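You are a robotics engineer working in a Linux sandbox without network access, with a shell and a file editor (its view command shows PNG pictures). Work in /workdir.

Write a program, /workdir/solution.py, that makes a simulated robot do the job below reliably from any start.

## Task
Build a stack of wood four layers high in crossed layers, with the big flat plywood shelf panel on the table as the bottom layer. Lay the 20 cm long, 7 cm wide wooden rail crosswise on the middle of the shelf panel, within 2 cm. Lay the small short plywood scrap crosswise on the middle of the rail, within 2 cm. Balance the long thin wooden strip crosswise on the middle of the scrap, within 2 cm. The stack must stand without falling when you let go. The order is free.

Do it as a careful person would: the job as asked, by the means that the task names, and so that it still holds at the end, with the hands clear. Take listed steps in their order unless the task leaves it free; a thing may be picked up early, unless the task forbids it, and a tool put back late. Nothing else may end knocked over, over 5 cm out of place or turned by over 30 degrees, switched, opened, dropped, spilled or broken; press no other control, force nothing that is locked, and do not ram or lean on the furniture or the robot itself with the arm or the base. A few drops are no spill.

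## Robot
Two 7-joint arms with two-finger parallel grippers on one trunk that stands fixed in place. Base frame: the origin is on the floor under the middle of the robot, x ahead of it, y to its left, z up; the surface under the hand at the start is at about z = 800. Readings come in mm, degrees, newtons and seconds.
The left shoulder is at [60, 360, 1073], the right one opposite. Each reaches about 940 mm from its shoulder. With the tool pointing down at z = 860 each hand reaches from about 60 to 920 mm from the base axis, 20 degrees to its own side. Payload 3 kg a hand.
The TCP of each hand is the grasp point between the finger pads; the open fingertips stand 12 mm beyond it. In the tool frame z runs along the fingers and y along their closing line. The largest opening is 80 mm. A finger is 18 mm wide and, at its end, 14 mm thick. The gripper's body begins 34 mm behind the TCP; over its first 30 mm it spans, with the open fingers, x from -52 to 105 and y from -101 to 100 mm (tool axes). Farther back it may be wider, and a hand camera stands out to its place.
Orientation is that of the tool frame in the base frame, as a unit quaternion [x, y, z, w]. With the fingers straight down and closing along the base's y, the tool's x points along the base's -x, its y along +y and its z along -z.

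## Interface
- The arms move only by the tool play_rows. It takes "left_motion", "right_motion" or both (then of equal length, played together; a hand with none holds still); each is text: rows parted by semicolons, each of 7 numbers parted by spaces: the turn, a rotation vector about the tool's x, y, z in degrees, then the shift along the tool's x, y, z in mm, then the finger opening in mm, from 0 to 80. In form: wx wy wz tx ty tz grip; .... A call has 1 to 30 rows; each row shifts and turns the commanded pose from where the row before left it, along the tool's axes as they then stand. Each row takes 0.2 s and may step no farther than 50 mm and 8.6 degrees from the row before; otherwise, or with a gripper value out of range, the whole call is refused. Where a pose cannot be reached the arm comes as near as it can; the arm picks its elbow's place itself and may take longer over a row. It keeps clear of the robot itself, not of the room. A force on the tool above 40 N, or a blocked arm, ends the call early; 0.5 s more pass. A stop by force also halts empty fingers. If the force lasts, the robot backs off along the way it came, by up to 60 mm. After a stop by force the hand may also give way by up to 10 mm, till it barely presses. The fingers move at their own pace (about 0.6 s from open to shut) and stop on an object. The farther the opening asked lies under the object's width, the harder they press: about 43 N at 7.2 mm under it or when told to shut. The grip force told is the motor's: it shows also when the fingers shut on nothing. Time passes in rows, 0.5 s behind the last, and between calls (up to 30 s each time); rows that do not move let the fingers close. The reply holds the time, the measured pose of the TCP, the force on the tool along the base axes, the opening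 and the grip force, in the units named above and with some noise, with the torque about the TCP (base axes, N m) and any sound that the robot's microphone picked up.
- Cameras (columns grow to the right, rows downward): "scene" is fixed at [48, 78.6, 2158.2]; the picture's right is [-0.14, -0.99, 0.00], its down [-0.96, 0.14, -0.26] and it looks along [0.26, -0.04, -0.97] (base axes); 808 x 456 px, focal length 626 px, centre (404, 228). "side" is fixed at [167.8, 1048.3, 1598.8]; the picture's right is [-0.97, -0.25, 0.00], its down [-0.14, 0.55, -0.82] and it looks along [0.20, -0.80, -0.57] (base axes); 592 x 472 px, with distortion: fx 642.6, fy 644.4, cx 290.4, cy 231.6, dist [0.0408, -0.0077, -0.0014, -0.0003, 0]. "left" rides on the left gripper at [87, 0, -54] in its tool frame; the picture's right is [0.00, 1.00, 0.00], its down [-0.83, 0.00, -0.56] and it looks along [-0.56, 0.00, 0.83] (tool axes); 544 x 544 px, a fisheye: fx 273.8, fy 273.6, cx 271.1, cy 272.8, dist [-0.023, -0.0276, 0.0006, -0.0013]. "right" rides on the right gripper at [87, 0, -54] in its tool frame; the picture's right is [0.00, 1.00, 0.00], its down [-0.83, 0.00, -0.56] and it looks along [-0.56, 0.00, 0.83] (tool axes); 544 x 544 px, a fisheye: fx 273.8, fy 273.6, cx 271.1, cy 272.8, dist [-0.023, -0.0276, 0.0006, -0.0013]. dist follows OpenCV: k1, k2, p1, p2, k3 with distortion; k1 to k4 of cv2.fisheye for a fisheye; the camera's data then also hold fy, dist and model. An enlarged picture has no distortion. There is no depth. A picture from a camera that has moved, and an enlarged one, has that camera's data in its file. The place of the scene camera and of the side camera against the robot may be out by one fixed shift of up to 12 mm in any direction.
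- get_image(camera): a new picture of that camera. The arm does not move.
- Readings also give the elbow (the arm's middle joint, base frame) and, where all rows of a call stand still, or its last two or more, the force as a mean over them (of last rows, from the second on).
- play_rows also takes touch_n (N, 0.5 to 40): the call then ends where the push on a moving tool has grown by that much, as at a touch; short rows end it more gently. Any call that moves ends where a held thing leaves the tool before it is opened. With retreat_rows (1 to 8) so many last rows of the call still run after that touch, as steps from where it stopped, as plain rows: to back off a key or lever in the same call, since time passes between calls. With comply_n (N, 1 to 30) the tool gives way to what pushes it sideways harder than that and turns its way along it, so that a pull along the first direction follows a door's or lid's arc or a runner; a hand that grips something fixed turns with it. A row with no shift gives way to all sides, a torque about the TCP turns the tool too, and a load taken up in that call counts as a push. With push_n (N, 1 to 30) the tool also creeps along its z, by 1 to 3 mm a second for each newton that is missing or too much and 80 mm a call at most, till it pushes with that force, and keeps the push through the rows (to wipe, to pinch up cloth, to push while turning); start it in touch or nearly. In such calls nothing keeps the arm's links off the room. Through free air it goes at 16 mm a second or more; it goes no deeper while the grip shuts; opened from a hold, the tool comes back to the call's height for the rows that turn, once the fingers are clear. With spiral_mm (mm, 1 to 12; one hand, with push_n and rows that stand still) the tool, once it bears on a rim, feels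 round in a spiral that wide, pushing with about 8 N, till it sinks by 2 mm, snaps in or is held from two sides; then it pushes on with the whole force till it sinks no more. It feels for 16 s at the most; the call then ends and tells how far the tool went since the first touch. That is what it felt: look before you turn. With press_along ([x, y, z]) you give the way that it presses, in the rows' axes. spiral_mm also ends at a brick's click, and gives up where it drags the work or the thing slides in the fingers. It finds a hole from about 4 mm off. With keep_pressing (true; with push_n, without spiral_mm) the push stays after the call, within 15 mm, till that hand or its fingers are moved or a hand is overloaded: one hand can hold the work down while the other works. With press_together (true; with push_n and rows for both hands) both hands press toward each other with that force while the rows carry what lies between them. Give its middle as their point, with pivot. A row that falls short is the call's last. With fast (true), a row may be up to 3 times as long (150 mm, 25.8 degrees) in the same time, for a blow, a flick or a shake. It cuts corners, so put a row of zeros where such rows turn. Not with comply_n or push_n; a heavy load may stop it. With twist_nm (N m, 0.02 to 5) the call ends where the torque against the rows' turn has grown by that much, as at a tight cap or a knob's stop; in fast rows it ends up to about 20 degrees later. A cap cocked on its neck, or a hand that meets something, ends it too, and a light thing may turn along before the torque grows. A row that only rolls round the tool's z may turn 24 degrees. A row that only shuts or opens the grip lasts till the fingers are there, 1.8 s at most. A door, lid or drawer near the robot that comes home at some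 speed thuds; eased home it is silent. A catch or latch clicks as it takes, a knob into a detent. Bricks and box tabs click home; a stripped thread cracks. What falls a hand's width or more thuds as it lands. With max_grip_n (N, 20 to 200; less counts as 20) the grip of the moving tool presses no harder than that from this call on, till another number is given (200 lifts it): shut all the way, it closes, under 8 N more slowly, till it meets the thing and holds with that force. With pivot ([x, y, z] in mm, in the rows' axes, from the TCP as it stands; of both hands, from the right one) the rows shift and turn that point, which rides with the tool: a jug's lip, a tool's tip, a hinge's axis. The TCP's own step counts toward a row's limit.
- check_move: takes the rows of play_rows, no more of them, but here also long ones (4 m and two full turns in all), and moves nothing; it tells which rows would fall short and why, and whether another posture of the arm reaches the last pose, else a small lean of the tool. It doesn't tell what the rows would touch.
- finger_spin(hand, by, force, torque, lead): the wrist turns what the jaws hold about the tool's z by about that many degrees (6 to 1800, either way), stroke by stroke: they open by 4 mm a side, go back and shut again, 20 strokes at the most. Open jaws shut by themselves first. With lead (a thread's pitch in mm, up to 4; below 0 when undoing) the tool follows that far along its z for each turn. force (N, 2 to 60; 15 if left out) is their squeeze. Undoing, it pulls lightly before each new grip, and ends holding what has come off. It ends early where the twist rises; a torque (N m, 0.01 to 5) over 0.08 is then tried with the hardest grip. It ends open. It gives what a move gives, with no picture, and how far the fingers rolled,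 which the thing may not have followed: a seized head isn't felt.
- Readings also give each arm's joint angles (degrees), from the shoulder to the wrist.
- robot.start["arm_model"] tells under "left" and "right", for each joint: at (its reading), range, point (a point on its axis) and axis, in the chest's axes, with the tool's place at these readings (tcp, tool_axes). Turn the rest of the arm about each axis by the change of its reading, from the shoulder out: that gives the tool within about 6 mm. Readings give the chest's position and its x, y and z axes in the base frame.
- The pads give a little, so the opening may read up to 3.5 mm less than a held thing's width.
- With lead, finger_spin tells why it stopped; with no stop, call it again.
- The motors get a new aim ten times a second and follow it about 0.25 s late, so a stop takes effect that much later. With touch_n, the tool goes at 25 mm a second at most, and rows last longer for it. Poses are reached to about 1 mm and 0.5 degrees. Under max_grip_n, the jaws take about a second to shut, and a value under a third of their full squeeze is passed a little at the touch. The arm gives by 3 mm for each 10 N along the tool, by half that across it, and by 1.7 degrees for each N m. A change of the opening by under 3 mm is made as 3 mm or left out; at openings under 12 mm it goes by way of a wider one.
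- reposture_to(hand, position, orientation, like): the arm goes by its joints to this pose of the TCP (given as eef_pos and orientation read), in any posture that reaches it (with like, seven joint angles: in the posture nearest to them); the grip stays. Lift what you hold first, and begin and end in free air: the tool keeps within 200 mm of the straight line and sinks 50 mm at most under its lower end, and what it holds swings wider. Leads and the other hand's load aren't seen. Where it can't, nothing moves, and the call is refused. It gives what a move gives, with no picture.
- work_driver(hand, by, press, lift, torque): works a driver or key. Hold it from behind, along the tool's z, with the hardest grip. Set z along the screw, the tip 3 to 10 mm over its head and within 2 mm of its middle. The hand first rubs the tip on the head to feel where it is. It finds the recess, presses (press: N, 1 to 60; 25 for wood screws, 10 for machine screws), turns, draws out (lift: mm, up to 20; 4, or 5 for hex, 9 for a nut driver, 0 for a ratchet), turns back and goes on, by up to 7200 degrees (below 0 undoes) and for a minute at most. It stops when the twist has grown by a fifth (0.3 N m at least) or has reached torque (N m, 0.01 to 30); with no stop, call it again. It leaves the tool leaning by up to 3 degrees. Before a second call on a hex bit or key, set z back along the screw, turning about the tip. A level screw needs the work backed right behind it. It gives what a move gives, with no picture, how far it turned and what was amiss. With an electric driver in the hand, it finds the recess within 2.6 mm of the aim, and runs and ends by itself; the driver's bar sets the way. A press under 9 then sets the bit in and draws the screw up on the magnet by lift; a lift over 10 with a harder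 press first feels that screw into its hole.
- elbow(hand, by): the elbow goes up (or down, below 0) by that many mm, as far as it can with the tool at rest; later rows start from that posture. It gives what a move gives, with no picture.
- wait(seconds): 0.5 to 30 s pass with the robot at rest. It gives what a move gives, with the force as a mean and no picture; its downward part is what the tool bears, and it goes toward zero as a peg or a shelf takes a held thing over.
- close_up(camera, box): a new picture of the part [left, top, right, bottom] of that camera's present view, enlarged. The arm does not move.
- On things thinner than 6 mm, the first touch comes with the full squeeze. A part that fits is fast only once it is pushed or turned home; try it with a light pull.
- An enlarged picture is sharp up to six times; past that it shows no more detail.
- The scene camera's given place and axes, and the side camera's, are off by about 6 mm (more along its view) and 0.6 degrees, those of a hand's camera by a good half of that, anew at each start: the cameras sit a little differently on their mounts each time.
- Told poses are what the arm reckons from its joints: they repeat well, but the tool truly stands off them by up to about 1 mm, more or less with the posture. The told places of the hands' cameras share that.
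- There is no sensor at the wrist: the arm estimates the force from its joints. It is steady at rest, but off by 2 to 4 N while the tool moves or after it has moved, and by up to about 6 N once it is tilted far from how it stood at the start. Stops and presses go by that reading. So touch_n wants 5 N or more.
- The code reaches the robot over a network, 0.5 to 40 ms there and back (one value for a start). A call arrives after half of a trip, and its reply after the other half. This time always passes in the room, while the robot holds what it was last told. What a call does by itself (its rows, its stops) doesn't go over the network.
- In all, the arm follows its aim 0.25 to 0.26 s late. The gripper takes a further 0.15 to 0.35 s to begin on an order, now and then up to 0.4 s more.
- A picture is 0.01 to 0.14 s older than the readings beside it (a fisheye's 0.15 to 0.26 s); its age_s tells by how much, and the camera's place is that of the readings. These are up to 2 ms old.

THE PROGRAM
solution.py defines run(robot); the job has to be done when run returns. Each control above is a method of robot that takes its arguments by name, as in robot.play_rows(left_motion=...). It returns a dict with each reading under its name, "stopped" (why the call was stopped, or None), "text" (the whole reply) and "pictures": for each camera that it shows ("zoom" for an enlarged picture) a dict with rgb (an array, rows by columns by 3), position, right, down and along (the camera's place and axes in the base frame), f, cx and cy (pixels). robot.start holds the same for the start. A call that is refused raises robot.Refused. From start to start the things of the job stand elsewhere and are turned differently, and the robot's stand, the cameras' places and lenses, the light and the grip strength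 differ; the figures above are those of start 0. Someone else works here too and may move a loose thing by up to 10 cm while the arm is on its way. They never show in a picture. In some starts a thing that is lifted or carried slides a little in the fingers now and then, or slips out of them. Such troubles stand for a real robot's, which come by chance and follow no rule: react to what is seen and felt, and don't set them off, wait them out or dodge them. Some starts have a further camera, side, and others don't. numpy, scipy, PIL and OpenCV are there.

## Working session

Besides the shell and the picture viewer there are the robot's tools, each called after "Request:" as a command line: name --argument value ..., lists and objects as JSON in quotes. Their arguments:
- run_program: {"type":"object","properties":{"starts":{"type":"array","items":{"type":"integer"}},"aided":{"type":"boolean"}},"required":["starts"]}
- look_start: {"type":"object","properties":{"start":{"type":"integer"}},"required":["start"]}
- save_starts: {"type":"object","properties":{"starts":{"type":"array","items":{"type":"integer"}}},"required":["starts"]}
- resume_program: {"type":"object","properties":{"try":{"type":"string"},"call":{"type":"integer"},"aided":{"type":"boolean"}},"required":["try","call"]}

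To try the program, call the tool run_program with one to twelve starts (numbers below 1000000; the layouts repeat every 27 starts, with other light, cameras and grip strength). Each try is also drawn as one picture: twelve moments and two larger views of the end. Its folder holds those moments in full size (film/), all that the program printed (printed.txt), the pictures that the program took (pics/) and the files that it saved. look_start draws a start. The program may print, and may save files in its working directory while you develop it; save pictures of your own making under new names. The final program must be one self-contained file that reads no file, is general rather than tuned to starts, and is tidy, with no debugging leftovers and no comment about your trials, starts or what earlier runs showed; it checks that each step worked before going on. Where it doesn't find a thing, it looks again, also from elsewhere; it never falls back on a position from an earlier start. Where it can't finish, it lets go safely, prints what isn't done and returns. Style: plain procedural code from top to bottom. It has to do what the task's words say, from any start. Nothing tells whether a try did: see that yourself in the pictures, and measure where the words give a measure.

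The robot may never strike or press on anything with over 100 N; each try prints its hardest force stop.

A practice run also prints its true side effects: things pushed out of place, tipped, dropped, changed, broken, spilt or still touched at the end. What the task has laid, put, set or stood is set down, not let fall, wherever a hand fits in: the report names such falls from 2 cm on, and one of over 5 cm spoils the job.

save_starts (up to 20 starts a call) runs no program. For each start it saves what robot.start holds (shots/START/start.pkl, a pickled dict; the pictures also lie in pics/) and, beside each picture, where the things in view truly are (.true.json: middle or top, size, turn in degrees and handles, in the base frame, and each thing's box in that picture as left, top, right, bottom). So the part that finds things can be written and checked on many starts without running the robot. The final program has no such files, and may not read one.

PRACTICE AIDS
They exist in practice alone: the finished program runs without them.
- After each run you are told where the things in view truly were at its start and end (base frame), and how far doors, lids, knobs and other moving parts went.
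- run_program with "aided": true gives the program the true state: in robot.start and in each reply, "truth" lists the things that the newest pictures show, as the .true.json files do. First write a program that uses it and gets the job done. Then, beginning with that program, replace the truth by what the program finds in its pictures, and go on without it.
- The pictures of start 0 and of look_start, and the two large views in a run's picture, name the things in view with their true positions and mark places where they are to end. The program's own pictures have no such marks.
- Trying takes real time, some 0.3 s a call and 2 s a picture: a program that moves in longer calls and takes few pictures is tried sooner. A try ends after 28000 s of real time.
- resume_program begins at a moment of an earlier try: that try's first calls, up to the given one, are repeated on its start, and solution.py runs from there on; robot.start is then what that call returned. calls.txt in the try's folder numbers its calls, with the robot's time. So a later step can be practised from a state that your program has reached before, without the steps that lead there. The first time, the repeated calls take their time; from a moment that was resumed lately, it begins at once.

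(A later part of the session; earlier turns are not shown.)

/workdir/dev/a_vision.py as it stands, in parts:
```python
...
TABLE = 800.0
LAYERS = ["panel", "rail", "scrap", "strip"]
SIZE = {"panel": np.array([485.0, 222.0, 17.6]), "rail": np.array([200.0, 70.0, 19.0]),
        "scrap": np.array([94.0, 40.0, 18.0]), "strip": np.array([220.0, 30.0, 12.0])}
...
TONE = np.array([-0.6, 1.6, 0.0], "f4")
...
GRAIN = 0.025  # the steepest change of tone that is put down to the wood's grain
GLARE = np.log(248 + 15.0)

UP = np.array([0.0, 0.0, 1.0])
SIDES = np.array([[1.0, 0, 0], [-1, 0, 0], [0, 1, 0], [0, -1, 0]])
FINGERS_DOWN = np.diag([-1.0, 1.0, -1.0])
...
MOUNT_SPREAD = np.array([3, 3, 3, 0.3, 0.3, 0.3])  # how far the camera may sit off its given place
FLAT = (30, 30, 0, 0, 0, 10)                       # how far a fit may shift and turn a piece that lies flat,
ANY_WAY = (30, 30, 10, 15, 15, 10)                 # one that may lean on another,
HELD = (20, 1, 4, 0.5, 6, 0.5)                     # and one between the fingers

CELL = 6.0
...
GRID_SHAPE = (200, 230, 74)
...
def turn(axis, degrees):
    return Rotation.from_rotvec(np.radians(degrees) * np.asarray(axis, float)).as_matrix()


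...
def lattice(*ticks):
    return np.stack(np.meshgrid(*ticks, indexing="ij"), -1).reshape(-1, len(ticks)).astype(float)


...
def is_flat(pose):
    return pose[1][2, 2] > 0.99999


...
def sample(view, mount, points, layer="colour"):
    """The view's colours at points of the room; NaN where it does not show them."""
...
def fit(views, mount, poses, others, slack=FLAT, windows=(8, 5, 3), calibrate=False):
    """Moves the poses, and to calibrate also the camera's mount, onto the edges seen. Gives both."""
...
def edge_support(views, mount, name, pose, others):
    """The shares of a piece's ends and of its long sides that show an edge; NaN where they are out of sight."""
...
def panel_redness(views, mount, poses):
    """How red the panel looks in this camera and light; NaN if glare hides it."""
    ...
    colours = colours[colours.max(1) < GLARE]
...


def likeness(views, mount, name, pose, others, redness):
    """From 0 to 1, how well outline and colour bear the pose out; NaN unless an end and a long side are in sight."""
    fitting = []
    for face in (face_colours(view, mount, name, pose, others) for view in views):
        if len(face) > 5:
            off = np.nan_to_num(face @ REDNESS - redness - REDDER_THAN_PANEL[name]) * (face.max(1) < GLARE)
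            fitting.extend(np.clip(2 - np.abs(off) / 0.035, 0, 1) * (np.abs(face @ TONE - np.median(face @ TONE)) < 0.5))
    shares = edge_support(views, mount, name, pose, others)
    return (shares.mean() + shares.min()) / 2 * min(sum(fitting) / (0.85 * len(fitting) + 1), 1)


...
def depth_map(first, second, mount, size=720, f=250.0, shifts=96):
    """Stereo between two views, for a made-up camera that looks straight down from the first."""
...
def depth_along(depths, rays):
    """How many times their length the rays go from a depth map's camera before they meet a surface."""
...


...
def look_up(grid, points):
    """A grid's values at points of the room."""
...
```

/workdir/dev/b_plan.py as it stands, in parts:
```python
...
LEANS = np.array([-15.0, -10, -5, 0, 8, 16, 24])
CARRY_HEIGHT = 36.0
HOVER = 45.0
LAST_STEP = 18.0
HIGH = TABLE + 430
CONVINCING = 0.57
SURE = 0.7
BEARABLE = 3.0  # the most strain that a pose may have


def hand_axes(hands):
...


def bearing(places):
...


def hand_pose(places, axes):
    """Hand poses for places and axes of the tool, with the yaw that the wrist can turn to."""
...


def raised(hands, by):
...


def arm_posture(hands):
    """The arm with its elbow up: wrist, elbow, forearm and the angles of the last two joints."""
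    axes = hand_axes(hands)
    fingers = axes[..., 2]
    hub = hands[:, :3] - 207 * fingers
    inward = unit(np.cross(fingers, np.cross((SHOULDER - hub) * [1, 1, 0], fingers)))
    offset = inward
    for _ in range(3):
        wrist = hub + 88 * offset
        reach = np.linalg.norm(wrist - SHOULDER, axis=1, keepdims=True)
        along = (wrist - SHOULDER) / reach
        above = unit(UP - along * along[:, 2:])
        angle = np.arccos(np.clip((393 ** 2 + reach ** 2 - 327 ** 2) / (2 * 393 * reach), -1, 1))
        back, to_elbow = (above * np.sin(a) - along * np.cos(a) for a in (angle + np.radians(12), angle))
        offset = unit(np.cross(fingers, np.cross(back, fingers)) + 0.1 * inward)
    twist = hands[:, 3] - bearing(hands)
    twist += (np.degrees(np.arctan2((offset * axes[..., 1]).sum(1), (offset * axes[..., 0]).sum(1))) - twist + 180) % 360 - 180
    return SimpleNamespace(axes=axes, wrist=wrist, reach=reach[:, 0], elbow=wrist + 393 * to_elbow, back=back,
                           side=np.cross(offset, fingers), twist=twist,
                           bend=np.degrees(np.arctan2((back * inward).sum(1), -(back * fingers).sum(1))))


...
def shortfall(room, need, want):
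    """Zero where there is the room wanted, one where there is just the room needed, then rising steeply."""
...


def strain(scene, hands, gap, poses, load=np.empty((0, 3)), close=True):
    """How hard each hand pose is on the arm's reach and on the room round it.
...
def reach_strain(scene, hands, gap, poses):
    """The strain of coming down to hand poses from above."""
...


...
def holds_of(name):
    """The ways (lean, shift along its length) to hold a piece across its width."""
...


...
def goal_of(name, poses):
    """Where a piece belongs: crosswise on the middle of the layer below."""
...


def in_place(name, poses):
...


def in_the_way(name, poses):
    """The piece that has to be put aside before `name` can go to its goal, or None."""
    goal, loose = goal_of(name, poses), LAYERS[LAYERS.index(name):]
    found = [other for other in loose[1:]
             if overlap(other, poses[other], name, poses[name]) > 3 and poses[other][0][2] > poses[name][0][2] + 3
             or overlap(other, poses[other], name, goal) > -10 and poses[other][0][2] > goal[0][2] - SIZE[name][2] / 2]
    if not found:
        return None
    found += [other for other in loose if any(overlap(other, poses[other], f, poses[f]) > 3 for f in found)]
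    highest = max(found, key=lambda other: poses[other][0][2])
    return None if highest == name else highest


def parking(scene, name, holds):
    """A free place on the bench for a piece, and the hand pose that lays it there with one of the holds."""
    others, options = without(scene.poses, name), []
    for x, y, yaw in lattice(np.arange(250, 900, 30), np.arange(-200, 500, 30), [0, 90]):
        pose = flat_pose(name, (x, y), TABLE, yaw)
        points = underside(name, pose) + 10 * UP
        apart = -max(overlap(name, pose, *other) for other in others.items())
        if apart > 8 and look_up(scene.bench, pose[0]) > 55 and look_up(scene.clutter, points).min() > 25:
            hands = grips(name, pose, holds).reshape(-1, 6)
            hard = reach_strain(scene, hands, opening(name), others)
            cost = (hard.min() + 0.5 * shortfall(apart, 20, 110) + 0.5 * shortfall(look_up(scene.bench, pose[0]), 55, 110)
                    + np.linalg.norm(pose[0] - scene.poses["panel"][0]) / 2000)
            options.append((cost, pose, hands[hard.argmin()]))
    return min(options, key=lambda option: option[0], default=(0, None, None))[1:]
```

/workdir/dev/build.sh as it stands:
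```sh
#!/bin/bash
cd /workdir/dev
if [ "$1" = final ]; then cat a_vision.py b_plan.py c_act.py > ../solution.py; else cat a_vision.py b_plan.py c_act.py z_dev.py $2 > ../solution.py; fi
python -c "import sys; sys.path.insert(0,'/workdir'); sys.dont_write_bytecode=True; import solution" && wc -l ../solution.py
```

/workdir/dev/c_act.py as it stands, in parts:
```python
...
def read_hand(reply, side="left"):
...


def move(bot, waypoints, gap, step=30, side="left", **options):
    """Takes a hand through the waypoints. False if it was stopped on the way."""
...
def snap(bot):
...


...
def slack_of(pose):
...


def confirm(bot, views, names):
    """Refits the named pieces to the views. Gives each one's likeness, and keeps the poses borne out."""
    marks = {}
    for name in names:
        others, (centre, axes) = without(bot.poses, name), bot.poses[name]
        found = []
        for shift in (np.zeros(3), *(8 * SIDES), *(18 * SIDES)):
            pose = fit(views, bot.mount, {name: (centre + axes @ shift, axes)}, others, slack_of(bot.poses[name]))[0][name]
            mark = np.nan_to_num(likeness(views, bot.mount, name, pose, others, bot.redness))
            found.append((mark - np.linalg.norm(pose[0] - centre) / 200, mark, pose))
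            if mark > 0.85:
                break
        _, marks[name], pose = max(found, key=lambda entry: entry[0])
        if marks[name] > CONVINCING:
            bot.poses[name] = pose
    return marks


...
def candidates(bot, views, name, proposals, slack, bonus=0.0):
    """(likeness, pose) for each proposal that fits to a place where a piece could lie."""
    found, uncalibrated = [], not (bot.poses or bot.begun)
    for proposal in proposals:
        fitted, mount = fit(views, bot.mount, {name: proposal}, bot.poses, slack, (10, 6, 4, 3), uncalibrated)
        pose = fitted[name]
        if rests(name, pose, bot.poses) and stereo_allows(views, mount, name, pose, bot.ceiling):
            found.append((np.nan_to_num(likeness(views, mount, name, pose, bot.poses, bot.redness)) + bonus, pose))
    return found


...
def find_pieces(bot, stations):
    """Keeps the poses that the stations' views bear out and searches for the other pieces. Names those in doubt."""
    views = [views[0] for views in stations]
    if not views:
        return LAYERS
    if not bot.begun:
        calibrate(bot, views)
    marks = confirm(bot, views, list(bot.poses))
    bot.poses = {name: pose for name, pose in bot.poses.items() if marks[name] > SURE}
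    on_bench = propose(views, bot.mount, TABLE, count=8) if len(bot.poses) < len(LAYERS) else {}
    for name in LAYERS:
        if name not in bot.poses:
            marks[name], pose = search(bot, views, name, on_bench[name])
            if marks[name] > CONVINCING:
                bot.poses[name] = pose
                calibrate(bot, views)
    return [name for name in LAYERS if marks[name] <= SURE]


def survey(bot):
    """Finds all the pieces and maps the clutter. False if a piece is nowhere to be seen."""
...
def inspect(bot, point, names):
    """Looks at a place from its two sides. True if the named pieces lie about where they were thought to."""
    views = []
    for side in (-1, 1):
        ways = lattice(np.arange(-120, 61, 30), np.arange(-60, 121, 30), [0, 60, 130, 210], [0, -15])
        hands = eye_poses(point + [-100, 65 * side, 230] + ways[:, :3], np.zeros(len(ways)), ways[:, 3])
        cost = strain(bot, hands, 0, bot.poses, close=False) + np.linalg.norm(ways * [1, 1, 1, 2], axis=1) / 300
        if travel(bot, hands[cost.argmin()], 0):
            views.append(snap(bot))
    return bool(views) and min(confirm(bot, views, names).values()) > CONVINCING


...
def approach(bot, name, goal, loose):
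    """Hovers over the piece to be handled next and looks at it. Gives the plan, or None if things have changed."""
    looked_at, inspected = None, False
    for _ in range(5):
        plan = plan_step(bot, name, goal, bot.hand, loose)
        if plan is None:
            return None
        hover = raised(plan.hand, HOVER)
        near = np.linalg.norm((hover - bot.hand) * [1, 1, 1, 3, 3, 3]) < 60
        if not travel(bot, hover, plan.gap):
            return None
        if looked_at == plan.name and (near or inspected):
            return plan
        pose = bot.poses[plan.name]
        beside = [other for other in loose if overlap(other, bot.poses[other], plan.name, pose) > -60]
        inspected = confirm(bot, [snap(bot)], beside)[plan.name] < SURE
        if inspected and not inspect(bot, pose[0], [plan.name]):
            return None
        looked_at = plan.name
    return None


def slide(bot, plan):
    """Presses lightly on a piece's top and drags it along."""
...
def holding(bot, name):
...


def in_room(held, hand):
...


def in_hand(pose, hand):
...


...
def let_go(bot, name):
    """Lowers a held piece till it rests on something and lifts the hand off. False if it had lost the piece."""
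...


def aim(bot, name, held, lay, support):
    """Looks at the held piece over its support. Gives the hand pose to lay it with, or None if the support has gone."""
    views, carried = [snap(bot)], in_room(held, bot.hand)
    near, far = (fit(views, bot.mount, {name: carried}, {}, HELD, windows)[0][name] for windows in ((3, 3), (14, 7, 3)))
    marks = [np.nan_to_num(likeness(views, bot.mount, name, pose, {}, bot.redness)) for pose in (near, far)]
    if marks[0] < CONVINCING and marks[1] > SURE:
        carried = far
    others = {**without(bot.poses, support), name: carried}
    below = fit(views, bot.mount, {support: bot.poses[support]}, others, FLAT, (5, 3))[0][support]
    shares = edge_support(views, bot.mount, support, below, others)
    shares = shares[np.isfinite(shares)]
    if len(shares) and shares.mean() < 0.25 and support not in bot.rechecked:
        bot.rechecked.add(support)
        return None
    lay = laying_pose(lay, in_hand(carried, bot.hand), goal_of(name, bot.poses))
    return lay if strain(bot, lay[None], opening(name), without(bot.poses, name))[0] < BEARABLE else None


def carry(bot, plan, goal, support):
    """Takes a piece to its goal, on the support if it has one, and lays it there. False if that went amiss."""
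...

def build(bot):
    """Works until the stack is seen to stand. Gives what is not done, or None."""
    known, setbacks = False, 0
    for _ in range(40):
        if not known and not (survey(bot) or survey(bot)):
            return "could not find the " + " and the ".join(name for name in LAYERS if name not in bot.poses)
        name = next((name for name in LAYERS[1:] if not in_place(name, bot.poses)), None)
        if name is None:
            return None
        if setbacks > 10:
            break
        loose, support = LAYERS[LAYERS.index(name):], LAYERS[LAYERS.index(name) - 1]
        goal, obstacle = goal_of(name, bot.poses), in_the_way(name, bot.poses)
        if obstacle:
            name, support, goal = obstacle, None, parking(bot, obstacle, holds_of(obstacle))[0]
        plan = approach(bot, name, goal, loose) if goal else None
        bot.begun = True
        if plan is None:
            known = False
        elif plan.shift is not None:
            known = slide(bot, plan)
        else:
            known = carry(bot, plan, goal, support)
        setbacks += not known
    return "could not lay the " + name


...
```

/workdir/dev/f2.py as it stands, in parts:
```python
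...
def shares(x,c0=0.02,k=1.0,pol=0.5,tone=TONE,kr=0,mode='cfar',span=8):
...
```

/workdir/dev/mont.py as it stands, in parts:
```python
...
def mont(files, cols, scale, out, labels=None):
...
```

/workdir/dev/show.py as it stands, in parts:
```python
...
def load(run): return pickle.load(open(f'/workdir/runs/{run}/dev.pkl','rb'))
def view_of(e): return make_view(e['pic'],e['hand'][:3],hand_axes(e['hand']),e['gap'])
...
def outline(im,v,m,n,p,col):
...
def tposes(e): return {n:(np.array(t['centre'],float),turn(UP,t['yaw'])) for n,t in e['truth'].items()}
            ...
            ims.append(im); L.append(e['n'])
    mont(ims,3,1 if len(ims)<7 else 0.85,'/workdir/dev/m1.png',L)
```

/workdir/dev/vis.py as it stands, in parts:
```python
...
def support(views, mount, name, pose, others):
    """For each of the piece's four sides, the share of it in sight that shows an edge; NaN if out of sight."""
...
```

```bash
cd /workdir/dev && python - <<'E'
def sub(path, old, new, n=1):
    s=open(path).read(); assert s.count(old)==n,(path,old,s.count(old)); open(path,'w').write(s.replace(old,new))
C='c_act.py'
sub(C,'''    return bool(views) and min(confirm(bot, views, names).values()) > CONVINCING
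''','''    if not views:
        return False
    marks = confirm(bot, views, names)
    return marks[names[-1]] > SURE and min(marks.values()) > CONVINCING
''')
sub(C,'''    """Hovers over the piece to be handled next and looks at it. Gives the plan, or None if things have changed."""
    looked_at, inspected = None, False
    for _ in range(5):''','''    """Hovers over the piece to be handled next till it is seen to lie still. Gives the plan, or None."""
    looked_at, inspected = None, False
    for _ in range(6):''')
sub(C,'''        looked_at = plan.name
''','''        lay_still = np.linalg.norm(bot.poses[plan.name][0] - pose[0]) < 6
        looked_at = plan.name if lay_still or inspected else None
''')
sub(C,'''def aim(bot, name, held, lay, support):
    """Looks at the held piece over its support. Gives the hand pose to lay it with, or None if the support has gone."""
    views, carried = [snap(bot)], in_room(held, bot.hand)
    near, far = (fit(views, bot.mount, {name: carried}, {}, HELD, windows)[0][name] for windows in ((3, 3), (14, 7, 3)))
    marks = [np.nan_to_num(likeness(views, bot.mount, name, pose, {}, bot.redness)) for pose in (near, far)]
    if marks[0] < CONVINCING and marks[1] > SURE:
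        carried = far
    others''','''def pose_in_fingers(bot, views, name, expected):
    """The pose of a held piece: as expected, unless the views show clearly that it has slid in the fingers."""
    centre, axes = expected
    near = fit(views, bot.mount, {name: expected}, {}, HELD, (3, 3))[0][name]
    if likeness(views, bot.mount, name, near, {}, bot.redness) < CONVINCING:
        for shift in (0, -20, 20):
            pose = fit(views, bot.mount, {name: (centre + shift * axes[:, 0], axes)}, {}, HELD, (14, 7, 3))[0][name]
            if likeness(views, bot.mount, name, pose, {}, bot.redness) > SURE:
                return pose
    return expected


def aim(bot, name, held, lay, support):
    """Looks at the held piece over its support. Gives the hand pose to lay it with, or None if the support has gone."""
    views = [snap(bot)]
    carried = pose_in_fingers(bot, views, name, in_room(held, bot.hand))
    others''')
s=open(C).read()
s=s.replace('np.nan_to_num(likeness(views, bot.mount, name, pose, others, bot.redness))','likeness(views, bot.mount, name, pose, others, bot.redness)')
s=s.replace('np.nan_to_num(likeness(views, mount, name, pose, bot.poses, bot.redness))','likeness(views, mount, name, pose, bot.poses, bot.redness)')
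open(C,'w').write(s)
A='a_vision.py'
sub(A,'''bear the pose out; NaN unless an end and a long side are in sight."""''','''bear the pose out; 0 unless an end and a long side are in sight."""''')
sub(A,'''    shares = edge_support(views, mount, name, pose, others)
    return (shares.mean() + shares.min()) / 2 * min(sum(fitting) / (0.85 * len(fitting) + 1), 1)''','''    shares = edge_support(views, mount, name, pose, others)
    return np.nan_to_num(shares.mean() + shares.min()) / 2 * min(sum(fitting) / (0.85 * len(fitting) + 1), 1)''')
E
grep -n nan_to_num c_act.py; ./build.sh final; awk 'length>120{print FILENAME":"FNR": "length}' a_vision.py b_plan.py c_act.py | wc -l; python -m pyflakes ../solution.py 2>&1 | head
cat > t15.py <<'E'
from ds import *
import os,re
np.set_printoptions(precision=1,suppress=True,linewidth=200)
runs=[os.path.basename(r) for r in sorted(glob.glob('/workdir/runs/0*')) if os.path.basename(r)[:3] in('010','011','015')]
R={n:{s:[] for s in (0,-10,10,-28,28)} for n in LAYERS[1:]}
for run in runs:
    d=load(run); E={e['n']:e for e in d['pics']}
    for l in open(f'/workdir/runs/{run}/log.txt'):
        m=re.match(r'\[(\d+)\] aim',l)
        if not m: continue
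        n=max(k for k in E if k<=int(m[1])); e=E[n]; v=view_of(e); T=tposes(e)
        name=min(LAYERS[1:],key=lambda k:np.linalg.norm(T[k][0]-e['hand'][:3])+abs(SIZE[k][1]-e['gap'])*10)
        if 3<e['truth'][name].get('tilt',0)<170: continue
        bot=SimpleNamespace(mount=e['mount'],redness=panel_redness([view_of(d['pics'][3])],e['mount'],tposes(d['pics'][11])))
        t=T[name]; ax=t[1][:,0]*np.sign(t[1][:,0]@hand_axes(e['hand'])[:,0])
        for s in R[name]:
            p=pose_in_fingers(bot,[v],name,(t[0]+s*ax,t[1])); R[name][s].append((p[0]-t[0])@ax)
for n in R:
    for s,v in R[n].items(): print(n,s,np.round(v).astype(int))
E
timeout 550 python t15.py
```

```text
1089 ../solution.py
14
python3.13: No module named pyflakes
rail 0 [0 0 0 0 0 0 0 0 0 0 0 0 0 0 0 0 0 0 0 0 0]
rail -10 [ -4 -10   3 -10   3   1   0   0 -10   0  -2 -10  -1   0   0   0   3  -1 -10  -1  -1]
rail 10 [10 10 17 10  3 10 10 10 10  0 -2 10 -1 10 10 10  3 10 10 -1 10]
rail -28 [ -4 -28   3 -28   3   1   0   0 -28   0  -2 -28  -1   0   0   0   3  -1 -28  -1  -1]
rail 28 [ 0 28 17 28  3 11  0  8 28  0 -2 28 -1 14  7  8 28 10 28 28 10]
scrap 0 [11 11  0 12  0  0  0  0  0 12 10  0  0 11  0  0  0]
scrap -10 [  6  11  -5   9 -10 -10 -10   6 -10   6  10 -10 -10 -10   7   0   9]
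scrap 10 [10 11  5 10 10 10 10 10 10 10 10 19 10 11 10  2 10]
scrap -28 [-28 -28   1 -28 -28 -28 -28 -28 -28 -28 -28 -28 -28 -28 -28   0 -28]
scrap 28 [11 28  5 12 28 28 28  6 28  6 10 28 28 11  7  2  9]
strip 0 [0 0 0 0 0 0 0 0 0 0 0 0 0 0 0 0 0 0 0]
strip -10 [-10  -2 -10 -10  -2   0   0  -1  -1  -1  -1  -1  -1 -10   1 -10  -2   0 -10]
strip 10 [10 -2 10 10 10 10 10 -1 -1 -1 -1 -1 10 10  1 10 -2  0 10]
strip -28 [-28  -2 -28 -28  -2   0   0  -1  -1  -1  -1  -1  -1 -28   1 -28  -2   0 -28]
strip 28 [28 -2 28 28 -2  0 13 28 28 -1 -1 -1 15 28 28 28 28  0 28]
```

```bash
cd /workdir/dev && cat > t16.py <<'E'
from ds import *
import os,re
np.set_printoptions(precision=2,suppress=True,linewidth=200)
runs=[os.path.basename(r) for r in sorted(glob.glob('/workdir/runs/0*')) if os.path.basename(r)[:3] in('010','011','015')]
S=[]
for run in runs:
    d=load(run); E={e['n']:e for e in d['pics']}
    for l in open(f'/workdir/runs/{run}/log.txt'):
        m=re.match(r'\[(\d+)\] aim',l)
        if not m: continue
        n=max(k for k in E if k<=int(m[1])); e=E[n]; T=tposes(e)
        name=min(LAYERS[1:],key=lambda k:np.linalg.norm(T[k][0]-e['hand'][:3])+abs(SIZE[k][1]-e['gap'])*10)
        if 3<e['truth'][name].get('tilt',0)<170: continue
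        S.append((run,e,name,T[name],panel_redness([view_of(d['pics'][3])],e['mount'],tposes(d['pics'][11]))))
pickle.dump(S,open('held.pkl','wb'))
ims={n:[] for n in LAYERS}
for run,e,name,t,red in S:
    v=view_of(e); p=fit([v],e['mount'],{name:t},{},HELD,(3,3))[0][name]
    if name!='rail': print(name,run[4:],e['n'],'%.2f'%likeness([v],e['mount'],name,p,{},red),edge_support([v],e['mount'],name,p,{}),in_hand(t,e['hand'])[0].round(),'pitch %.0f'%e['hand'][4])
    im=e['pic']['rgb'][...,::-1].copy(); im[np.isnan(v['colour'][...,0])]//=2; outline(im,v,e['mount'],name,p,(0,0,255)); ims[name].append(im)
mont(ims['strip'][:8]+ims['scrap'][:8],4,0.7,'/workdir/dev/m1.png',list(range(16)))
E
timeout 550 python t16.py | sort -s -k1,1
```

```text
scrap start34 95 0.00 [ 1. nan] [-1.  1.  5.] pitch -0
scrap start44 72 0.00 [ 1. nan] [ 2. -1.  5.] pitch 0
scrap start48 87 1.00 [1. 1.] [11.  1.  8.] pitch 8
scrap start52 98 0.00 [ 1. nan] [1. 0. 6.] pitch -5
scrap start58 72 0.00 [ 1. nan] [-21.  -0.  11.] pitch -10
scrap start62 78 0.00 [ 1. nan] [-11.   0.  10.] pitch -10
scrap start63 73 0.00 [ 1. nan] [-11.   0.  10.] pitch -10
scrap start64 66 1.00 [1. 1.] [ 0. -0.  7.] pitch 8
scrap start55 152 0.00 [ 1. nan] [-11.   0.   7.] pitch -5
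scrap start61 102 0.00 [ 1. nan] [-1.  0.  6.] pitch -0
scrap start65 281 0.00 [ 1. nan] [-2.  1.  7.] pitch 8
scrap start69 58 0.00 [ 1. nan] [-13.   0.  11.] pitch -10
scrap start70 68 0.00 [ 1. nan] [ 1. -0.  6.] pitch 0
scrap start73 56 0.00 [ 1. nan] [-12.   0.   6.] pitch -0
scrap start74 127 1.00 [1. 1.] [0. 0. 7.] pitch 8
scrap start76 116 0.86 [1. 1.] [10. -0. 12.] pitch 16
scrap start77 71 1.00 [1. 1.] [11. -1.  5.] pitch 0
strip start34 122 0.00 [ nan 0.86] [7. 0. 8.] pitch -5
strip start44 91 0.91 [1. 1.] [ 1.  0. 11.] pitch 8
strip start48 106 0.66 [1.   0.58] [-3.  1.  8.] pitch 8
strip start52 114 0.86 [1.   0.87] [-2. -0. 10.] pitch 16
strip start58 91 0.96 [1.   0.95] [ 0. -0.  9.] pitch 8
strip start62 94 0.99 [1.   0.98] [-3. -0. 10.] pitch 8
strip start63 89 0.90 [1.   0.91] [-2. -0. 10.] pitch 8
strip start64 85 0.98 [1.   0.99] [-1. -0.  9.] pitch 8
strip start55 171 0.98 [1. 1.] [-1.  0. 10.] pitch 8
strip start61 136 0.70 [1.  0.6] [-11.   0.   8.] pitch -0
strip start65 311 0.97 [1. 1.] [-1. -1.  8.] pitch 8
strip start65 370 0.98 [1. 1.] [-1. -1. 10.] pitch 8
strip start68 124 1.00 [1. 1.] [-2. -0.  9.] pitch 8
strip start69 160 0.00 [nan  1.] [ 1. -0. 11.] pitch -10
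strip start70 161 0.97 [1. 1.] [-0. -0.  9.] pitch -0
strip start73 117 0.00 [nan 0.9] [-4.  0.  9.] pitch 0
strip start74 146 0.97 [1.   0.95] [-0. -0. 10.] pitch 8
strip start76 135 1.00 [1. 1.] [-6.  1.  8.] pitch 8
strip start77 129 0.00 [nan 0.9] [1. 0. 9.] pitch -5
```

View /workdir/dev/m1.png

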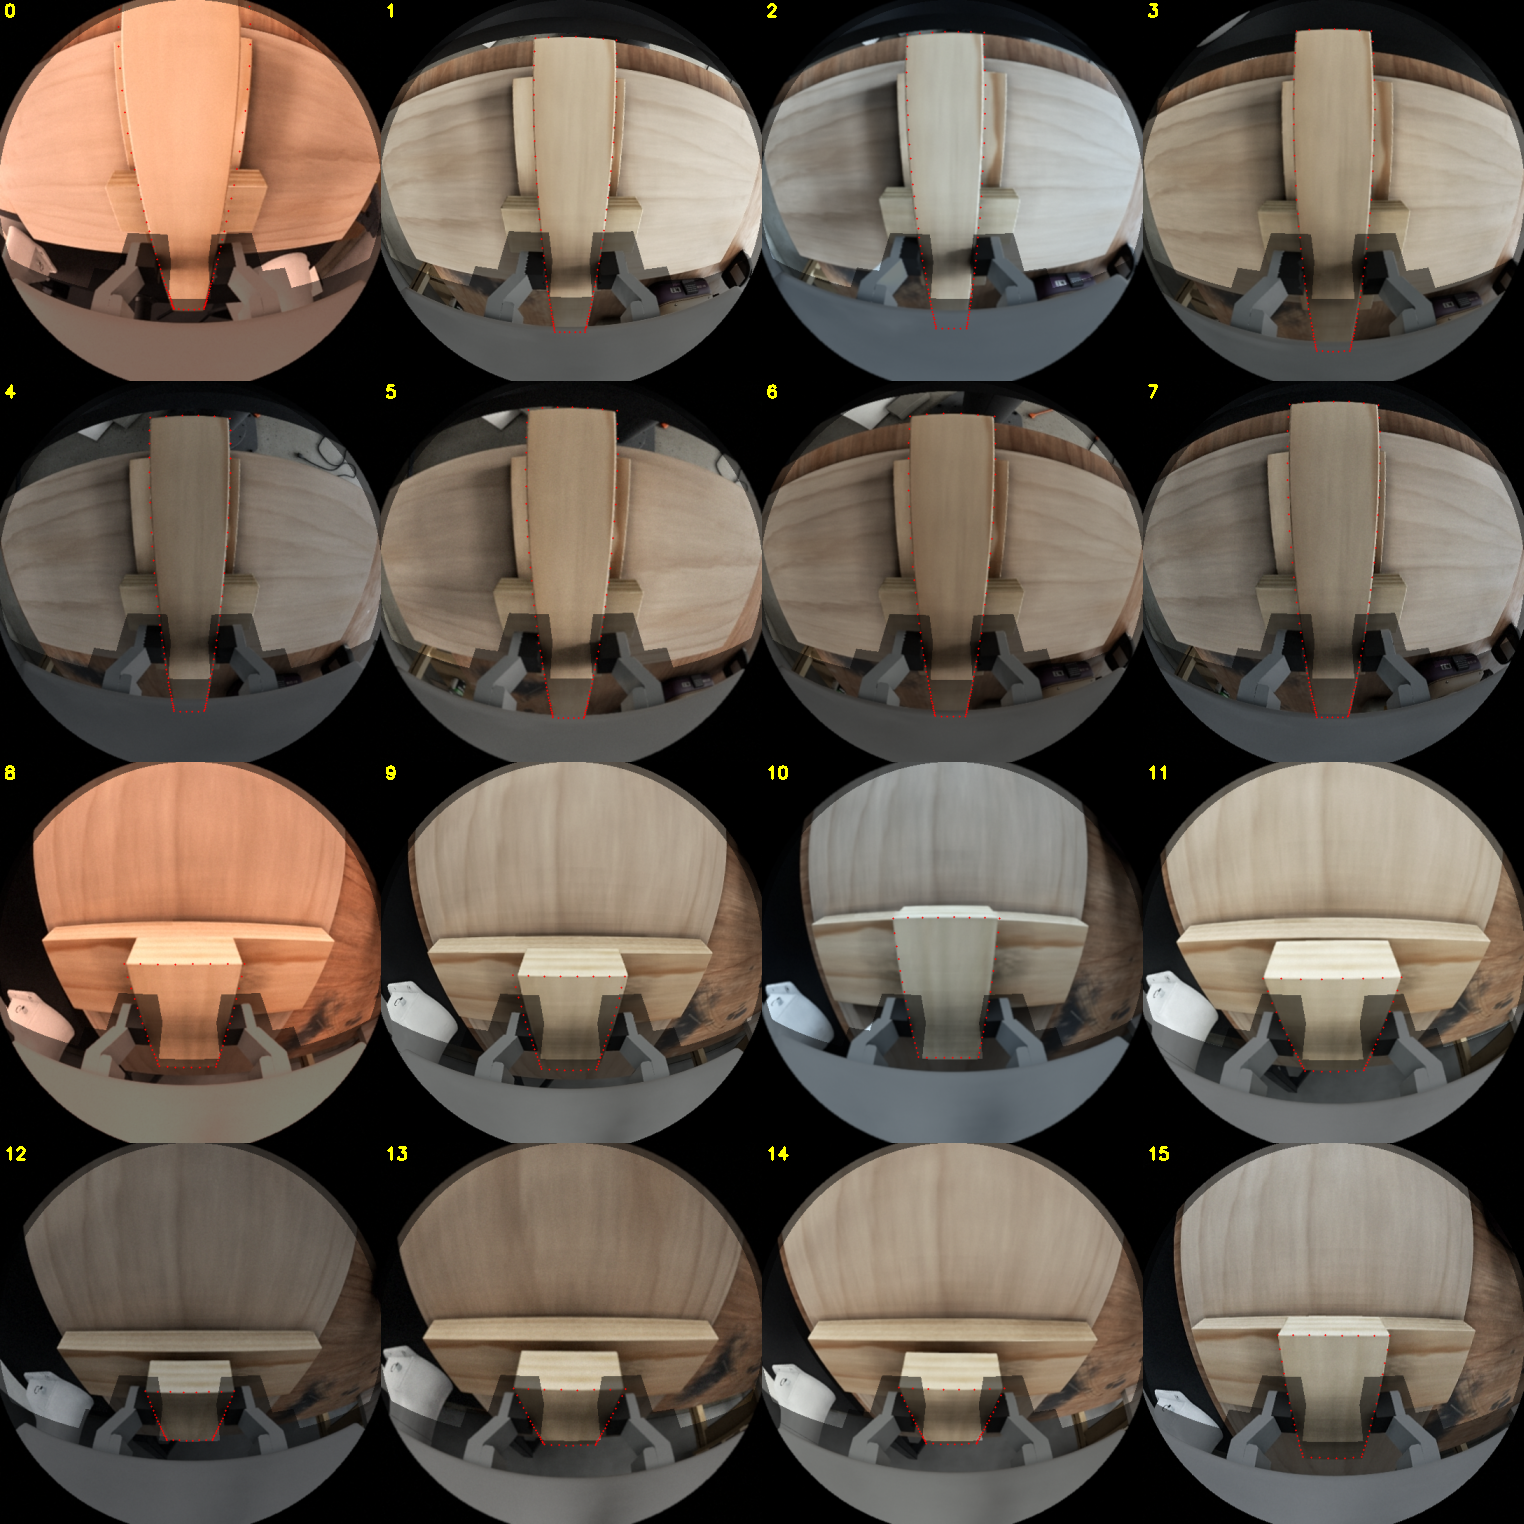

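```bash
cd /workdir/dev && python - <<'E'
def sub(path, old, new, n=1):
    s=open(path).read(); assert s.count(old)==n,(path,old,s.count(old)); open(path,'w').write(s.replace(old,new))
C='c_act.py'
s=open(C).read()
a=s.index('def pose_in_fingers('); b=s.index('def aim(')
s=s[:a]+'''def pose_in_fingers(bot, views, name, expected):
    """The pose of a held piece, slid along its length to where its end is seen; as expected if that is out of sight."""
    centre, axes = expected
    for shift in sorted(np.arange(-30, 31, 1.5), key=abs):
        pose = (centre + shift * axes[:, 0], axes)
        ends = edge_support(views, bot.mount, name, pose, {})[0]
        if ends > 0.9 or np.isnan(ends) and abs(shift) < 5:
            return pose if ends > 0.9 else expected
    return expected


'''+s[b:]
open(C,'w').write(s)
E
cat > t15.py <<'E'
from ds import *
np.set_printoptions(precision=1,suppress=True,linewidth=200)
R={n:{s:[] for s in (0,-10,10,-24,24)} for n in LAYERS[1:]}
for run,e,name,t,red in pickle.load(open('held.pkl','rb')):
    v=view_of(e); bot=SimpleNamespace(mount=e['mount'],redness=red)
    ax=t[1][:,0]*np.sign(t[1][:,0]@hand_axes(e['hand'])[:,0])
    for s in R[name]:
        p=pose_in_fingers(bot,[v],name,(t[0]+s*ax,t[1])); R[name][s].append((p[0]-t[0])@ax)
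for n in R:
    for s,v in R[n].items(): print('%-6s%4d'%(n,s),' '.join('%4d'%round(x) for x in v))
E
timeout 550 python t15.py
```

```text
rail     0    0   -2    3    0    2    0    0    0    0    0   -1    0   -2    0    0    0    3   -2    0    0   -2
rail   -10   -4   -2    2  -10    2   -1   -1   -1  -10   -1   -4  -10   -3   -1   -1   -1    2   -3  -10   -1   -2
rail    10   13   10    4   10   10   10   10    8   10   10   10   10   10   12    8    8   10   10   10   10    8
rail   -24   -5   -3    3  -24    1    0   -2   -2  -24   -2   -3  -24   -3   -2    0    0    3   -3  -24   -2   -3
rail    24   14   24   24   24   24   24   24   24   24   24   24   24   24   24   24   24   24   24   24   24   24
scrap    0    0    0    0    0    0    0    0    0    0    0    0    2    0    0    0    0    0
scrap  -10   -9  -13   -6  -18   -2  -10  -10  -10  -10  -10  -10    0  -16  -18  -10   -1  -10
scrap   10    9   13    6   10   -1    9    8    7   12    7   10   10    7   10    8    2   10
scrap  -24  -15  -18   -6  -24  -35  -24  -24  -10  -24  -15  -12  -24  -24  -20  -12   -3  -12
scrap   24   17   15    4   20    3   24   16    8   26   15   12   18   16   21    9    3   10
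strip    0    0   -2    2    0    0    0    0    0    0    0   -1    0    0    0    0    0    0    0    0
strip  -10  -10   -2    2   -1   -3   -1    0   -1   -1   -1   -2   -1   -1  -10    0   -1   -2   -1  -10
strip   10   10    0    2    1   11   10   13   10   10    1   10   10   10   10   10   10   10   10   10
strip  -24  -24   -3    2   -2   -3    0    0   -2   -2   -2   -3   -2   -2  -24    0   -2   -2   -2  -24
strip   24   24   24   24   24   24   24   24   24   24   24   24   24   24   24   24   24   24   24   24
```

```bash
cd /workdir/dev && python - <<'E'
def sub(path, old, new, n=1):
    s=open(path).read(); assert s.count(old)==n,(path,old,s.count(old)); open(path,'w').write(s.replace(old,new))
C='c_act.py'
sub(C,'''        ends = edge_support(views, bot.mount, name, pose, {})[0]
        if ends > 0.9 or np.isnan(ends) and abs(shift) < 5:
            return pose if ends > 0.9 else expected
''','''        if edge_support(views, bot.mount, name, pose, {})[0] > 0.9:
            return pose
''')
sub(C,'as expected if that is out of sight."""','as expected if it is not seen."""')
E
timeout 550 python t15.py
```

```text
rail     0    0   -2    3    0    2    0    0    0    0    0   -1    0   -2    0    0    0    3   -2    0   -2   -2
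rail   -10   -4   -2    2  -10    2   -1   -1   -1  -10   -1   -4  -10   -3   -1   -1   -1    2   -3  -10   -1   -2
rail    10   13   10    4   10    4   10   10    8   10   -1   -2   10   -1   12    8    8    4    8   10    0    8
rail   -24   -5   -3    3  -24    1    0   -2   -2  -24   -2   -3  -24   -3   -2    0    0    3   -3  -24   -2   -3
rail    24   14   12   17   24    3   11   12    9   24    0   -1   24   -2   14    8    9    5    9   24   -2    9
scrap    0    0    0    0    0    0    0    0    0    0    0    0    2    0    0    0    0    0
scrap  -10   -9  -13   -6  -18   -2    1   -1  -10   -1  -10  -10    0  -16  -18  -10   -1  -10
scrap   10    9   13    6   10   -1    9    8    7   12    7   10   10    7   10    8    2   10
scrap  -24  -15  -18   -6  -20  -35    0    0  -10   -2  -15  -12    2  -18  -20  -12   -3  -12
scrap   24   17   15    4   20    3   24   16    8   26   15   12   18   16   21    9    3   10
strip    0    0   -2    2    0    0    0    0    0    0    0   -1    0    0    0    0   -2    0    0    0
strip  -10  -10   -2    2   -1   -3   -1    0   -1   -1   -1   -2   -1   -1  -10    0   -1   -2   -1  -10
strip   10   10    0    2    1   11    1   13    1    7    1   -1   -1   10   10    2   -2    8    1   10
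strip  -24  -24   -3    2   -2   -3    0    0   -2   -2   -2   -3   -2   -2  -24    0   -2   -2   -2  -24
strip   24   24   -2    2    2   12    1   15    2    2    0   -1    0   17   24    2   -2    9    2   24
```

```bash
cd /workdir/dev && python - <<'E'
def sub(path, old, new, n=1):
    s=open(path).read(); assert s.count(old)==n,(path,old,s.count(old)); open(path,'w').write(s.replace(old,new))
A,B,C='a_vision.py','b_plan.py','c_act.py'
sub(A,'''FLAT = (30, 30, 0, 0, 0, 10)                       # how far a fit may shift and turn a piece that lies flat,
ANY_WAY = (30, 30, 10, 15, 15, 10)                 # one that may lean on another,
HELD = (20, 1, 4, 0.5, 6, 0.5)                     # and one between the fingers
''','''FLAT = (30, 30, 0, 0, 0, 10)                       # how far a fit may shift and turn a piece that lies flat,
ANY_WAY = (30, 30, 10, 15, 15, 10)                 # and one that may lean on another
''')
sub(B,'''CARRY_HEIGHT = 36.0
HOVER = 45.0
LAST_STEP = 18.0
HIGH = TABLE + 430
CONVINCING = 0.57
SURE = 0.7
BEARABLE = 3.0  # the most strain that a pose may have
''','''CARRY_HEIGHT = 36.0  # of a carried piece over the bench
LAST_STEP = 18.0     # of a carried piece over its support
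HOVER = 45.0         # of the hand over where it will grip
HIGH = TABLE + 430   # clear of everything on the bench
BEARABLE = 3.0       # the most strain that a pose may have
''')
sub(A,'''GLARE = np.log(248 + 15.0)
''','''GLARE = np.log(248 + 15.0)
CONVINCING = 0.57  # the likeness from which a pose is taken,
SURE = 0.7         # and from which it needs no second look
''')
sub(B,'''def in_the_way(''','''def unstacked(poses):
    """The layers from the lowest one up that is not known to be in its place."""
    for level, name in enumerate(LAYERS[1:], 1):
        if name not in poses or LAYERS[level - 1] not in poses or not in_place(name, poses):
            return LAYERS[level:]
    return []


def in_the_way(''')
s=open(C).read()
a=s.index('def build(')
s=s[:a]+'''def clear_the_view(bot):
    """Lifts both hands, and puts the right one away to its side."""
    right = read_hand(bot.reply, "right")
    move(bot, [raised(bot.hand, HIGH - bot.hand[2])], 0)
    move(bot, [raised(right, HIGH - right[2]), np.array([330, -620, HIGH, 0, 0, 0])], 0, side="right")


def build(bot):
    """Works until the stack is seen to stand. Gives the reason if it has to give up, else None."""
    known, setbacks = False, 0
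    for _ in range(40):
        if not known and not any(survey(bot) for _ in range(2)):
            return "could not find the " + " and the ".join(name for name in LAYERS if name not in bot.poses)
        loose = unstacked(bot.poses)
        if not loose:
            return None
        if setbacks > 10:
            break
        name, support = loose[0], LAYERS[-len(loose) - 1]
        goal, obstacle = goal_of(name, bot.poses), in_the_way(name, bot.poses)
        if obstacle:
            name, support, goal = obstacle, None, parking(bot, obstacle, holds_of(obstacle))[0]
        plan = approach(bot, name, goal, loose) if goal else None
        bot.begun = True
        if plan is None:
            known = False
        elif plan.shift is not None:
            known = slide(bot, plan)
        else:
            known = carry(bot, plan, goal, support)
        setbacks += not known
    return "too many attempts went amiss"


def run(robot):
    bot = SimpleNamespace(
        robot=robot, reply=robot.start, hand=read_hand(robot.start), random=np.random.default_rng(0),
        mount=np.zeros(6), redness=np.nan,                            # what is learnt about the camera
        poses={}, expected={},                                        # the pieces now, and before the survey
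        ceiling=None, clutter=np.full((2, 2, 2), 999.0), bench=None,  # the room, empty until it is mapped
        begun=False, rechecked=set())
    try:
        clear_the_view(bot)
        reason = build(bot)
    except robot.Refused as refusal:
        reason = f"a call was refused ({refusal})"
        for name in LAYERS[1:]:
            if holding(bot, name):
                let_go(bot, name)
    if reason:
        print(f"Not done: {reason}. Not known to be stacked: {', '.join(unstacked(bot.poses)) or 'the whole'}.")
    else:
        print("The stack stands.")
'''
open(C,'w').write(s)
E
awk 'length>120{print FILENAME":"FNR": "$0}' a_vision.py b_plan.py c_act.py
```

```text
a_vision.py:192:                 score = (np.roll(cv2.blur(edges[0], (1, b)), -(a // 2), 1) * np.roll(cv2.blur(edges[1], (1, b)), a // 2, 1)
a_vision.py:193:                          * np.roll(cv2.blur(edges[2], (a, 1)), -(b // 2), 0) * np.roll(cv2.blur(edges[3], (a, 1)), b // 2, 0))
a_vision.py:225:     profiles = sample(view, mount, (spots[:, :, None] + offsets[:, None] * normals[:, None, None]) @ axes.T + centre).mean(1)
a_vision.py:320:             fitting.extend(np.clip(2 - np.abs(off) / 0.035, 0, 1) * (np.abs(face @ TONE - np.median(face @ TONE)) < 0.5))
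a_vision.py:362:     heights = np.fmin.reduce([place[2] + rays[..., 2] * depth_along(depth_map(view, other, mount), rays) for other in beside])
a_vision.py:384:             x, y, z = (d.axes.T.astype("f4") @ (cells - d.place.astype("f4")).reshape(-1, 3).T).reshape(3, GRID_SHAPE[0], -1)
b_plan.py:58:     twist += (np.degrees(np.arctan2((offset * axes[..., 1]).sum(1), (offset * axes[..., 0]).sum(1))) - twist + 180) % 360 - 180
b_plan.py:164:     return np.array([hand_pose(pose[0] + places @ axes.T, axes @ leaning) for axes in (pose[1], pose[1] @ turn(UP, 180))])
b_plan.py:207:     spots = lattice(np.array([-1, 0, 1]) * SIZE[name][0] / 5, np.arange(-180, 180, 15), [-20, -10, 0, 12, 24], [-12, 0, 12])
b_plan.py:215:     return hand_pose(places, axes), 0.1 * (spots[:, 2] / 20) ** 2 + 0.15 * (spots[:, 3] != 0) + 0.25 * (spots[:, 0] != 0)
b_plan.py:231:         worst = np.max([hard, strain(scene, hands + way / 2, 0, others), reach_strain(scene, hands + way, 0, others)], 0)
b_plan.py:292:             cost = (hard.min() + 0.5 * shortfall(apart, 20, 110) + 0.5 * shortfall(look_up(scene.bench, pose[0]), 55, 110)
c_act.py:104:             pose = fit(views, bot.mount, {name: (centre + axes @ shift, axes)}, others, slack_of(bot.poses[name]))[0][name]
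c_act.py:250:         follow = {} if is_flat(bot.poses[plan.name]) else {"push_n": 7, "press_along": (-UP @ hand_axes(pressed)).tolist()}
```

```bash
cd /workdir/dev && python - <<'E'
def sub(path, old, new, n=1):
    s=open(path).read(); assert s.count(old)==n,(path,old,s.count(old)); open(path,'w').write(s.replace(old,new))
A,B,C='a_vision.py','b_plan.py','c_act.py'
sub(A,'''                score = (np.roll(cv2.blur(edges[0], (1, b)), -(a // 2), 1) * np.roll(cv2.blur(edges[1], (1, b)), a // 2, 1)
                         * np.roll(cv2.blur(edges[2], (a, 1)), -(b // 2), 0) * np.roll(cv2.blur(edges[3], (a, 1)), b // 2, 0))
''','''                score = (np.roll(cv2.blur(edges[0], (1, b)), -(a // 2), 1)
                         * np.roll(cv2.blur(edges[1], (1, b)), a // 2, 1)
                         * np.roll(cv2.blur(edges[2], (a, 1)), -(b // 2), 0)
                         * np.roll(cv2.blur(edges[3], (a, 1)), b // 2, 0))
''')
sub(A,'''    profiles = sample(view, mount, (spots[:, :, None] + offsets[:, None] * normals[:, None, None]) @ axes.T + centre).mean(1)
''','''    across = spots[:, :, None] + offsets[:, None] * normals[:, None, None]
    profiles = sample(view, mount, across @ axes.T + centre).mean(1)
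''')
sub(A,'''            fitting.extend(np.clip(2 - np.abs(off) / 0.035, 0, 1) * (np.abs(face @ TONE - np.median(face @ TONE)) < 0.5))
''','''            even = np.abs(face @ TONE - np.median(face @ TONE)) < 0.5
            fitting.extend(np.clip(2 - np.abs(off) / 0.035, 0, 1) * even)
''')
sub(A,'''    heights = np.fmin.reduce([place[2] + rays[..., 2] * depth_along(depth_map(view, other, mount), rays) for other in beside])
''','''    depths = [depth_along(depth_map(view, other, mount), rays) for other in beside]
    heights = np.fmin.reduce([place[2] + rays[..., 2] * depth for depth in depths])
''')
sub(A,'''            x, y, z = (d.axes.T.astype("f4") @ (cells - d.place.astype("f4")).reshape(-1, 3).T).reshape(3, GRID_SHAPE[0], -1)
''','''            rays = (cells - d.place.astype("f4")).reshape(-1, 3)
            x, y, z = (d.axes.T.astype("f4") @ rays.T).reshape(3, GRID_SHAPE[0], -1)
''')
sub(B,'''    twist = hands[:, 3] - bearing(hands)
    twist += (np.degrees(np.arctan2((offset * axes[..., 1]).sum(1), (offset * axes[..., 0]).sum(1))) - twist + 180) % 360 - 180
''','''    rough = hands[:, 3] - bearing(hands)
    twist = np.degrees(np.arctan2((offset * axes[..., 1]).sum(1), (offset * axes[..., 0]).sum(1)))
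    twist = rough + (twist - rough + 180) % 360 - 180
''')
sub(B,'''    return np.array([hand_pose(pose[0] + places @ axes.T, axes @ leaning) for axes in (pose[1], pose[1] @ turn(UP, 180))])
''','''    either_way = (pose[1], pose[1] @ turn(UP, 180))
    return np.array([hand_pose(pose[0] + places @ axes.T, axes @ leaning) for axes in either_way])
''')
sub(B,'''    spots = lattice(np.array([-1, 0, 1]) * SIZE[name][0] / 5, np.arange(-180, 180, 15), [-20, -10, 0, 12, 24], [-12, 0, 12])
''','''    along = np.array([-1, 0, 1]) * SIZE[name][0] / 5
    spots = lattice(along, np.arange(-180, 180, 15), [-20, -10, 0, 12, 24], [-12, 0, 12])
''')
sub(B,'''    return hand_pose(places, axes), 0.1 * (spots[:, 2] / 20) ** 2 + 0.15 * (spots[:, 3] != 0) + 0.25 * (spots[:, 0] != 0)
''','''    effort = 0.1 * (spots[:, 2] / 20) ** 2 + 0.15 * (spots[:, 3] != 0) + 0.25 * (spots[:, 0] != 0)
    return hand_pose(places, axes), effort
''')
sub(B,'''        worst = np.max([hard, strain(scene, hands + way / 2, 0, others), reach_strain(scene, hands + way, 0, others)], 0)
''','''        halfway, arrived = strain(scene, hands + way / 2, 0, others), reach_strain(scene, hands + way, 0, others)
        worst = np.max([hard, halfway, arrived], 0)
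''')
sub(B,'''        if apart > 8 and look_up(scene.bench, pose[0]) > 55 and look_up(scene.clutter, points).min() > 25:
''','''        inside = look_up(scene.bench, pose[0])
        if apart > 8 and inside > 55 and look_up(scene.clutter, points).min() > 25:
''')
sub(B,'''0.5 * shortfall(look_up(scene.bench, pose[0]), 55, 110)
''','''0.5 * shortfall(inside, 55, 110)
''')
sub(C,'''        found = []
        for shift in (np.zeros(3), *(8 * SIDES), *(18 * SIDES)):
            pose = fit(views, bot.mount, {name: (centre + axes @ shift, axes)}, others, slack_of(bot.poses[name]))[0][name]
''','''        found, slack = [], slack_of(bot.poses[name])
        for shift in (np.zeros(3), *(8 * SIDES), *(18 * SIDES)):
            pose = fit(views, bot.mount, {name: (centre + axes @ shift, axes)}, others, slack)[0][name]
''')
sub(C,'''        follow = {} if is_flat(bot.poses[plan.name]) else {"push_n": 7, "press_along": (-UP @ hand_axes(pressed)).tolist()}
        slid = move(bot, [pressed, pressed + np.append(plan.shift, [0, 0, 0])], 0, 5, **follow)
''','''        down = (-UP @ hand_axes(pressed)).tolist()
        keep_touch = {} if is_flat(bot.poses[plan.name]) else {"push_n": 7, "press_along": down}
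        slid = move(bot, [pressed, pressed + np.append(plan.shift, [0, 0, 0])], 0, 5, **keep_touch)
''')
sub(C,'''        print(f"Not done: {reason}. Not known to be stacked: {', '.join(unstacked(bot.poses)) or 'the whole'}.")
''','''        steps = [f"laying the {name}" for name in unstacked(bot.poses)] + ["checking the stack"]
        print(f"Not done: {', '.join(steps)}. Reason: {reason}.")
''')
E
./build.sh dev; awk 'length>120' a_vision.py b_plan.py c_act.py | wc -l
python - <<'E'
import ast,re
src=open('/workdir/dev/a_vision.py').read()+open('/workdir/dev/b_plan.py').read()+open('/workdir/dev/c_act.py').read()
t=ast.parse(src)
names=[n.name for n in t.body if isinstance(n,ast.FunctionDef)]+[x.id for n in t.body if isinstance(n,ast.Assign) for x in n.targets if isinstance(x,ast.Name)]
print('unused',[n for n in names if len(re.findall(r'\b'+n+r'\b',src))<2])
import builtins,symtable
g=set(names)|set(dir(builtins))|{'np','cv2','ndimage','optimize','Rotation','SimpleNamespace'}
def walk(s):
    for x in s.get_symbols():
        if x.is_global() and x.get_name() not in g and s.get_type()!='module': print('undefined',s.get_name(),x.get_name())
        if s.get_type()=='function' and x.is_local() and not x.is_referenced() and x.get_name() not in ('_','.0') and not any(x.get_name() in [y.get_name() for y in c.get_symbols()] for c in s.get_children()): print('unreferenced',s.get_name(),x.get_name())
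    for c in s.get_children(): walk(c)
walk(symtable.symtable(src,'s','exec'))
E
```

```text
1192 ../solution.py
0
unused ['run']
unreferenced without names
unreferenced propose mount
unreferenced fit others
unreferenced errors moved
unreferenced errors seat
unreferenced panel_redness mount
unreferenced panel_redness poses
unreferenced blank_clutter place
unreferenced blank_clutter rays
unreferenced stereo_allows mount
unreferenced stereo_allows ceiling
unreferenced stereo_allows foot
unreferenced finger_balls gap
unreferenced reach_strain scene
unreferenced reach_strain hands
unreferenced reach_strain gap
unreferenced reach_strain poses
unreferenced grips places
unreferenced grips leaning
unreferenced plan_slide name
unreferenced plan_slide goal
unreferenced in_the_way goal
unreferenced move gap
unreferenced station middle
```

```bash
cd /workdir/dev && ./build.sh final && md5sum ../solution.py && cp ../solution.py old/final_1.py
```

```text
1118 ../solution.py
4c9e41ef0768984cf0ed8711d1a5a5ee  ../solution.py
```

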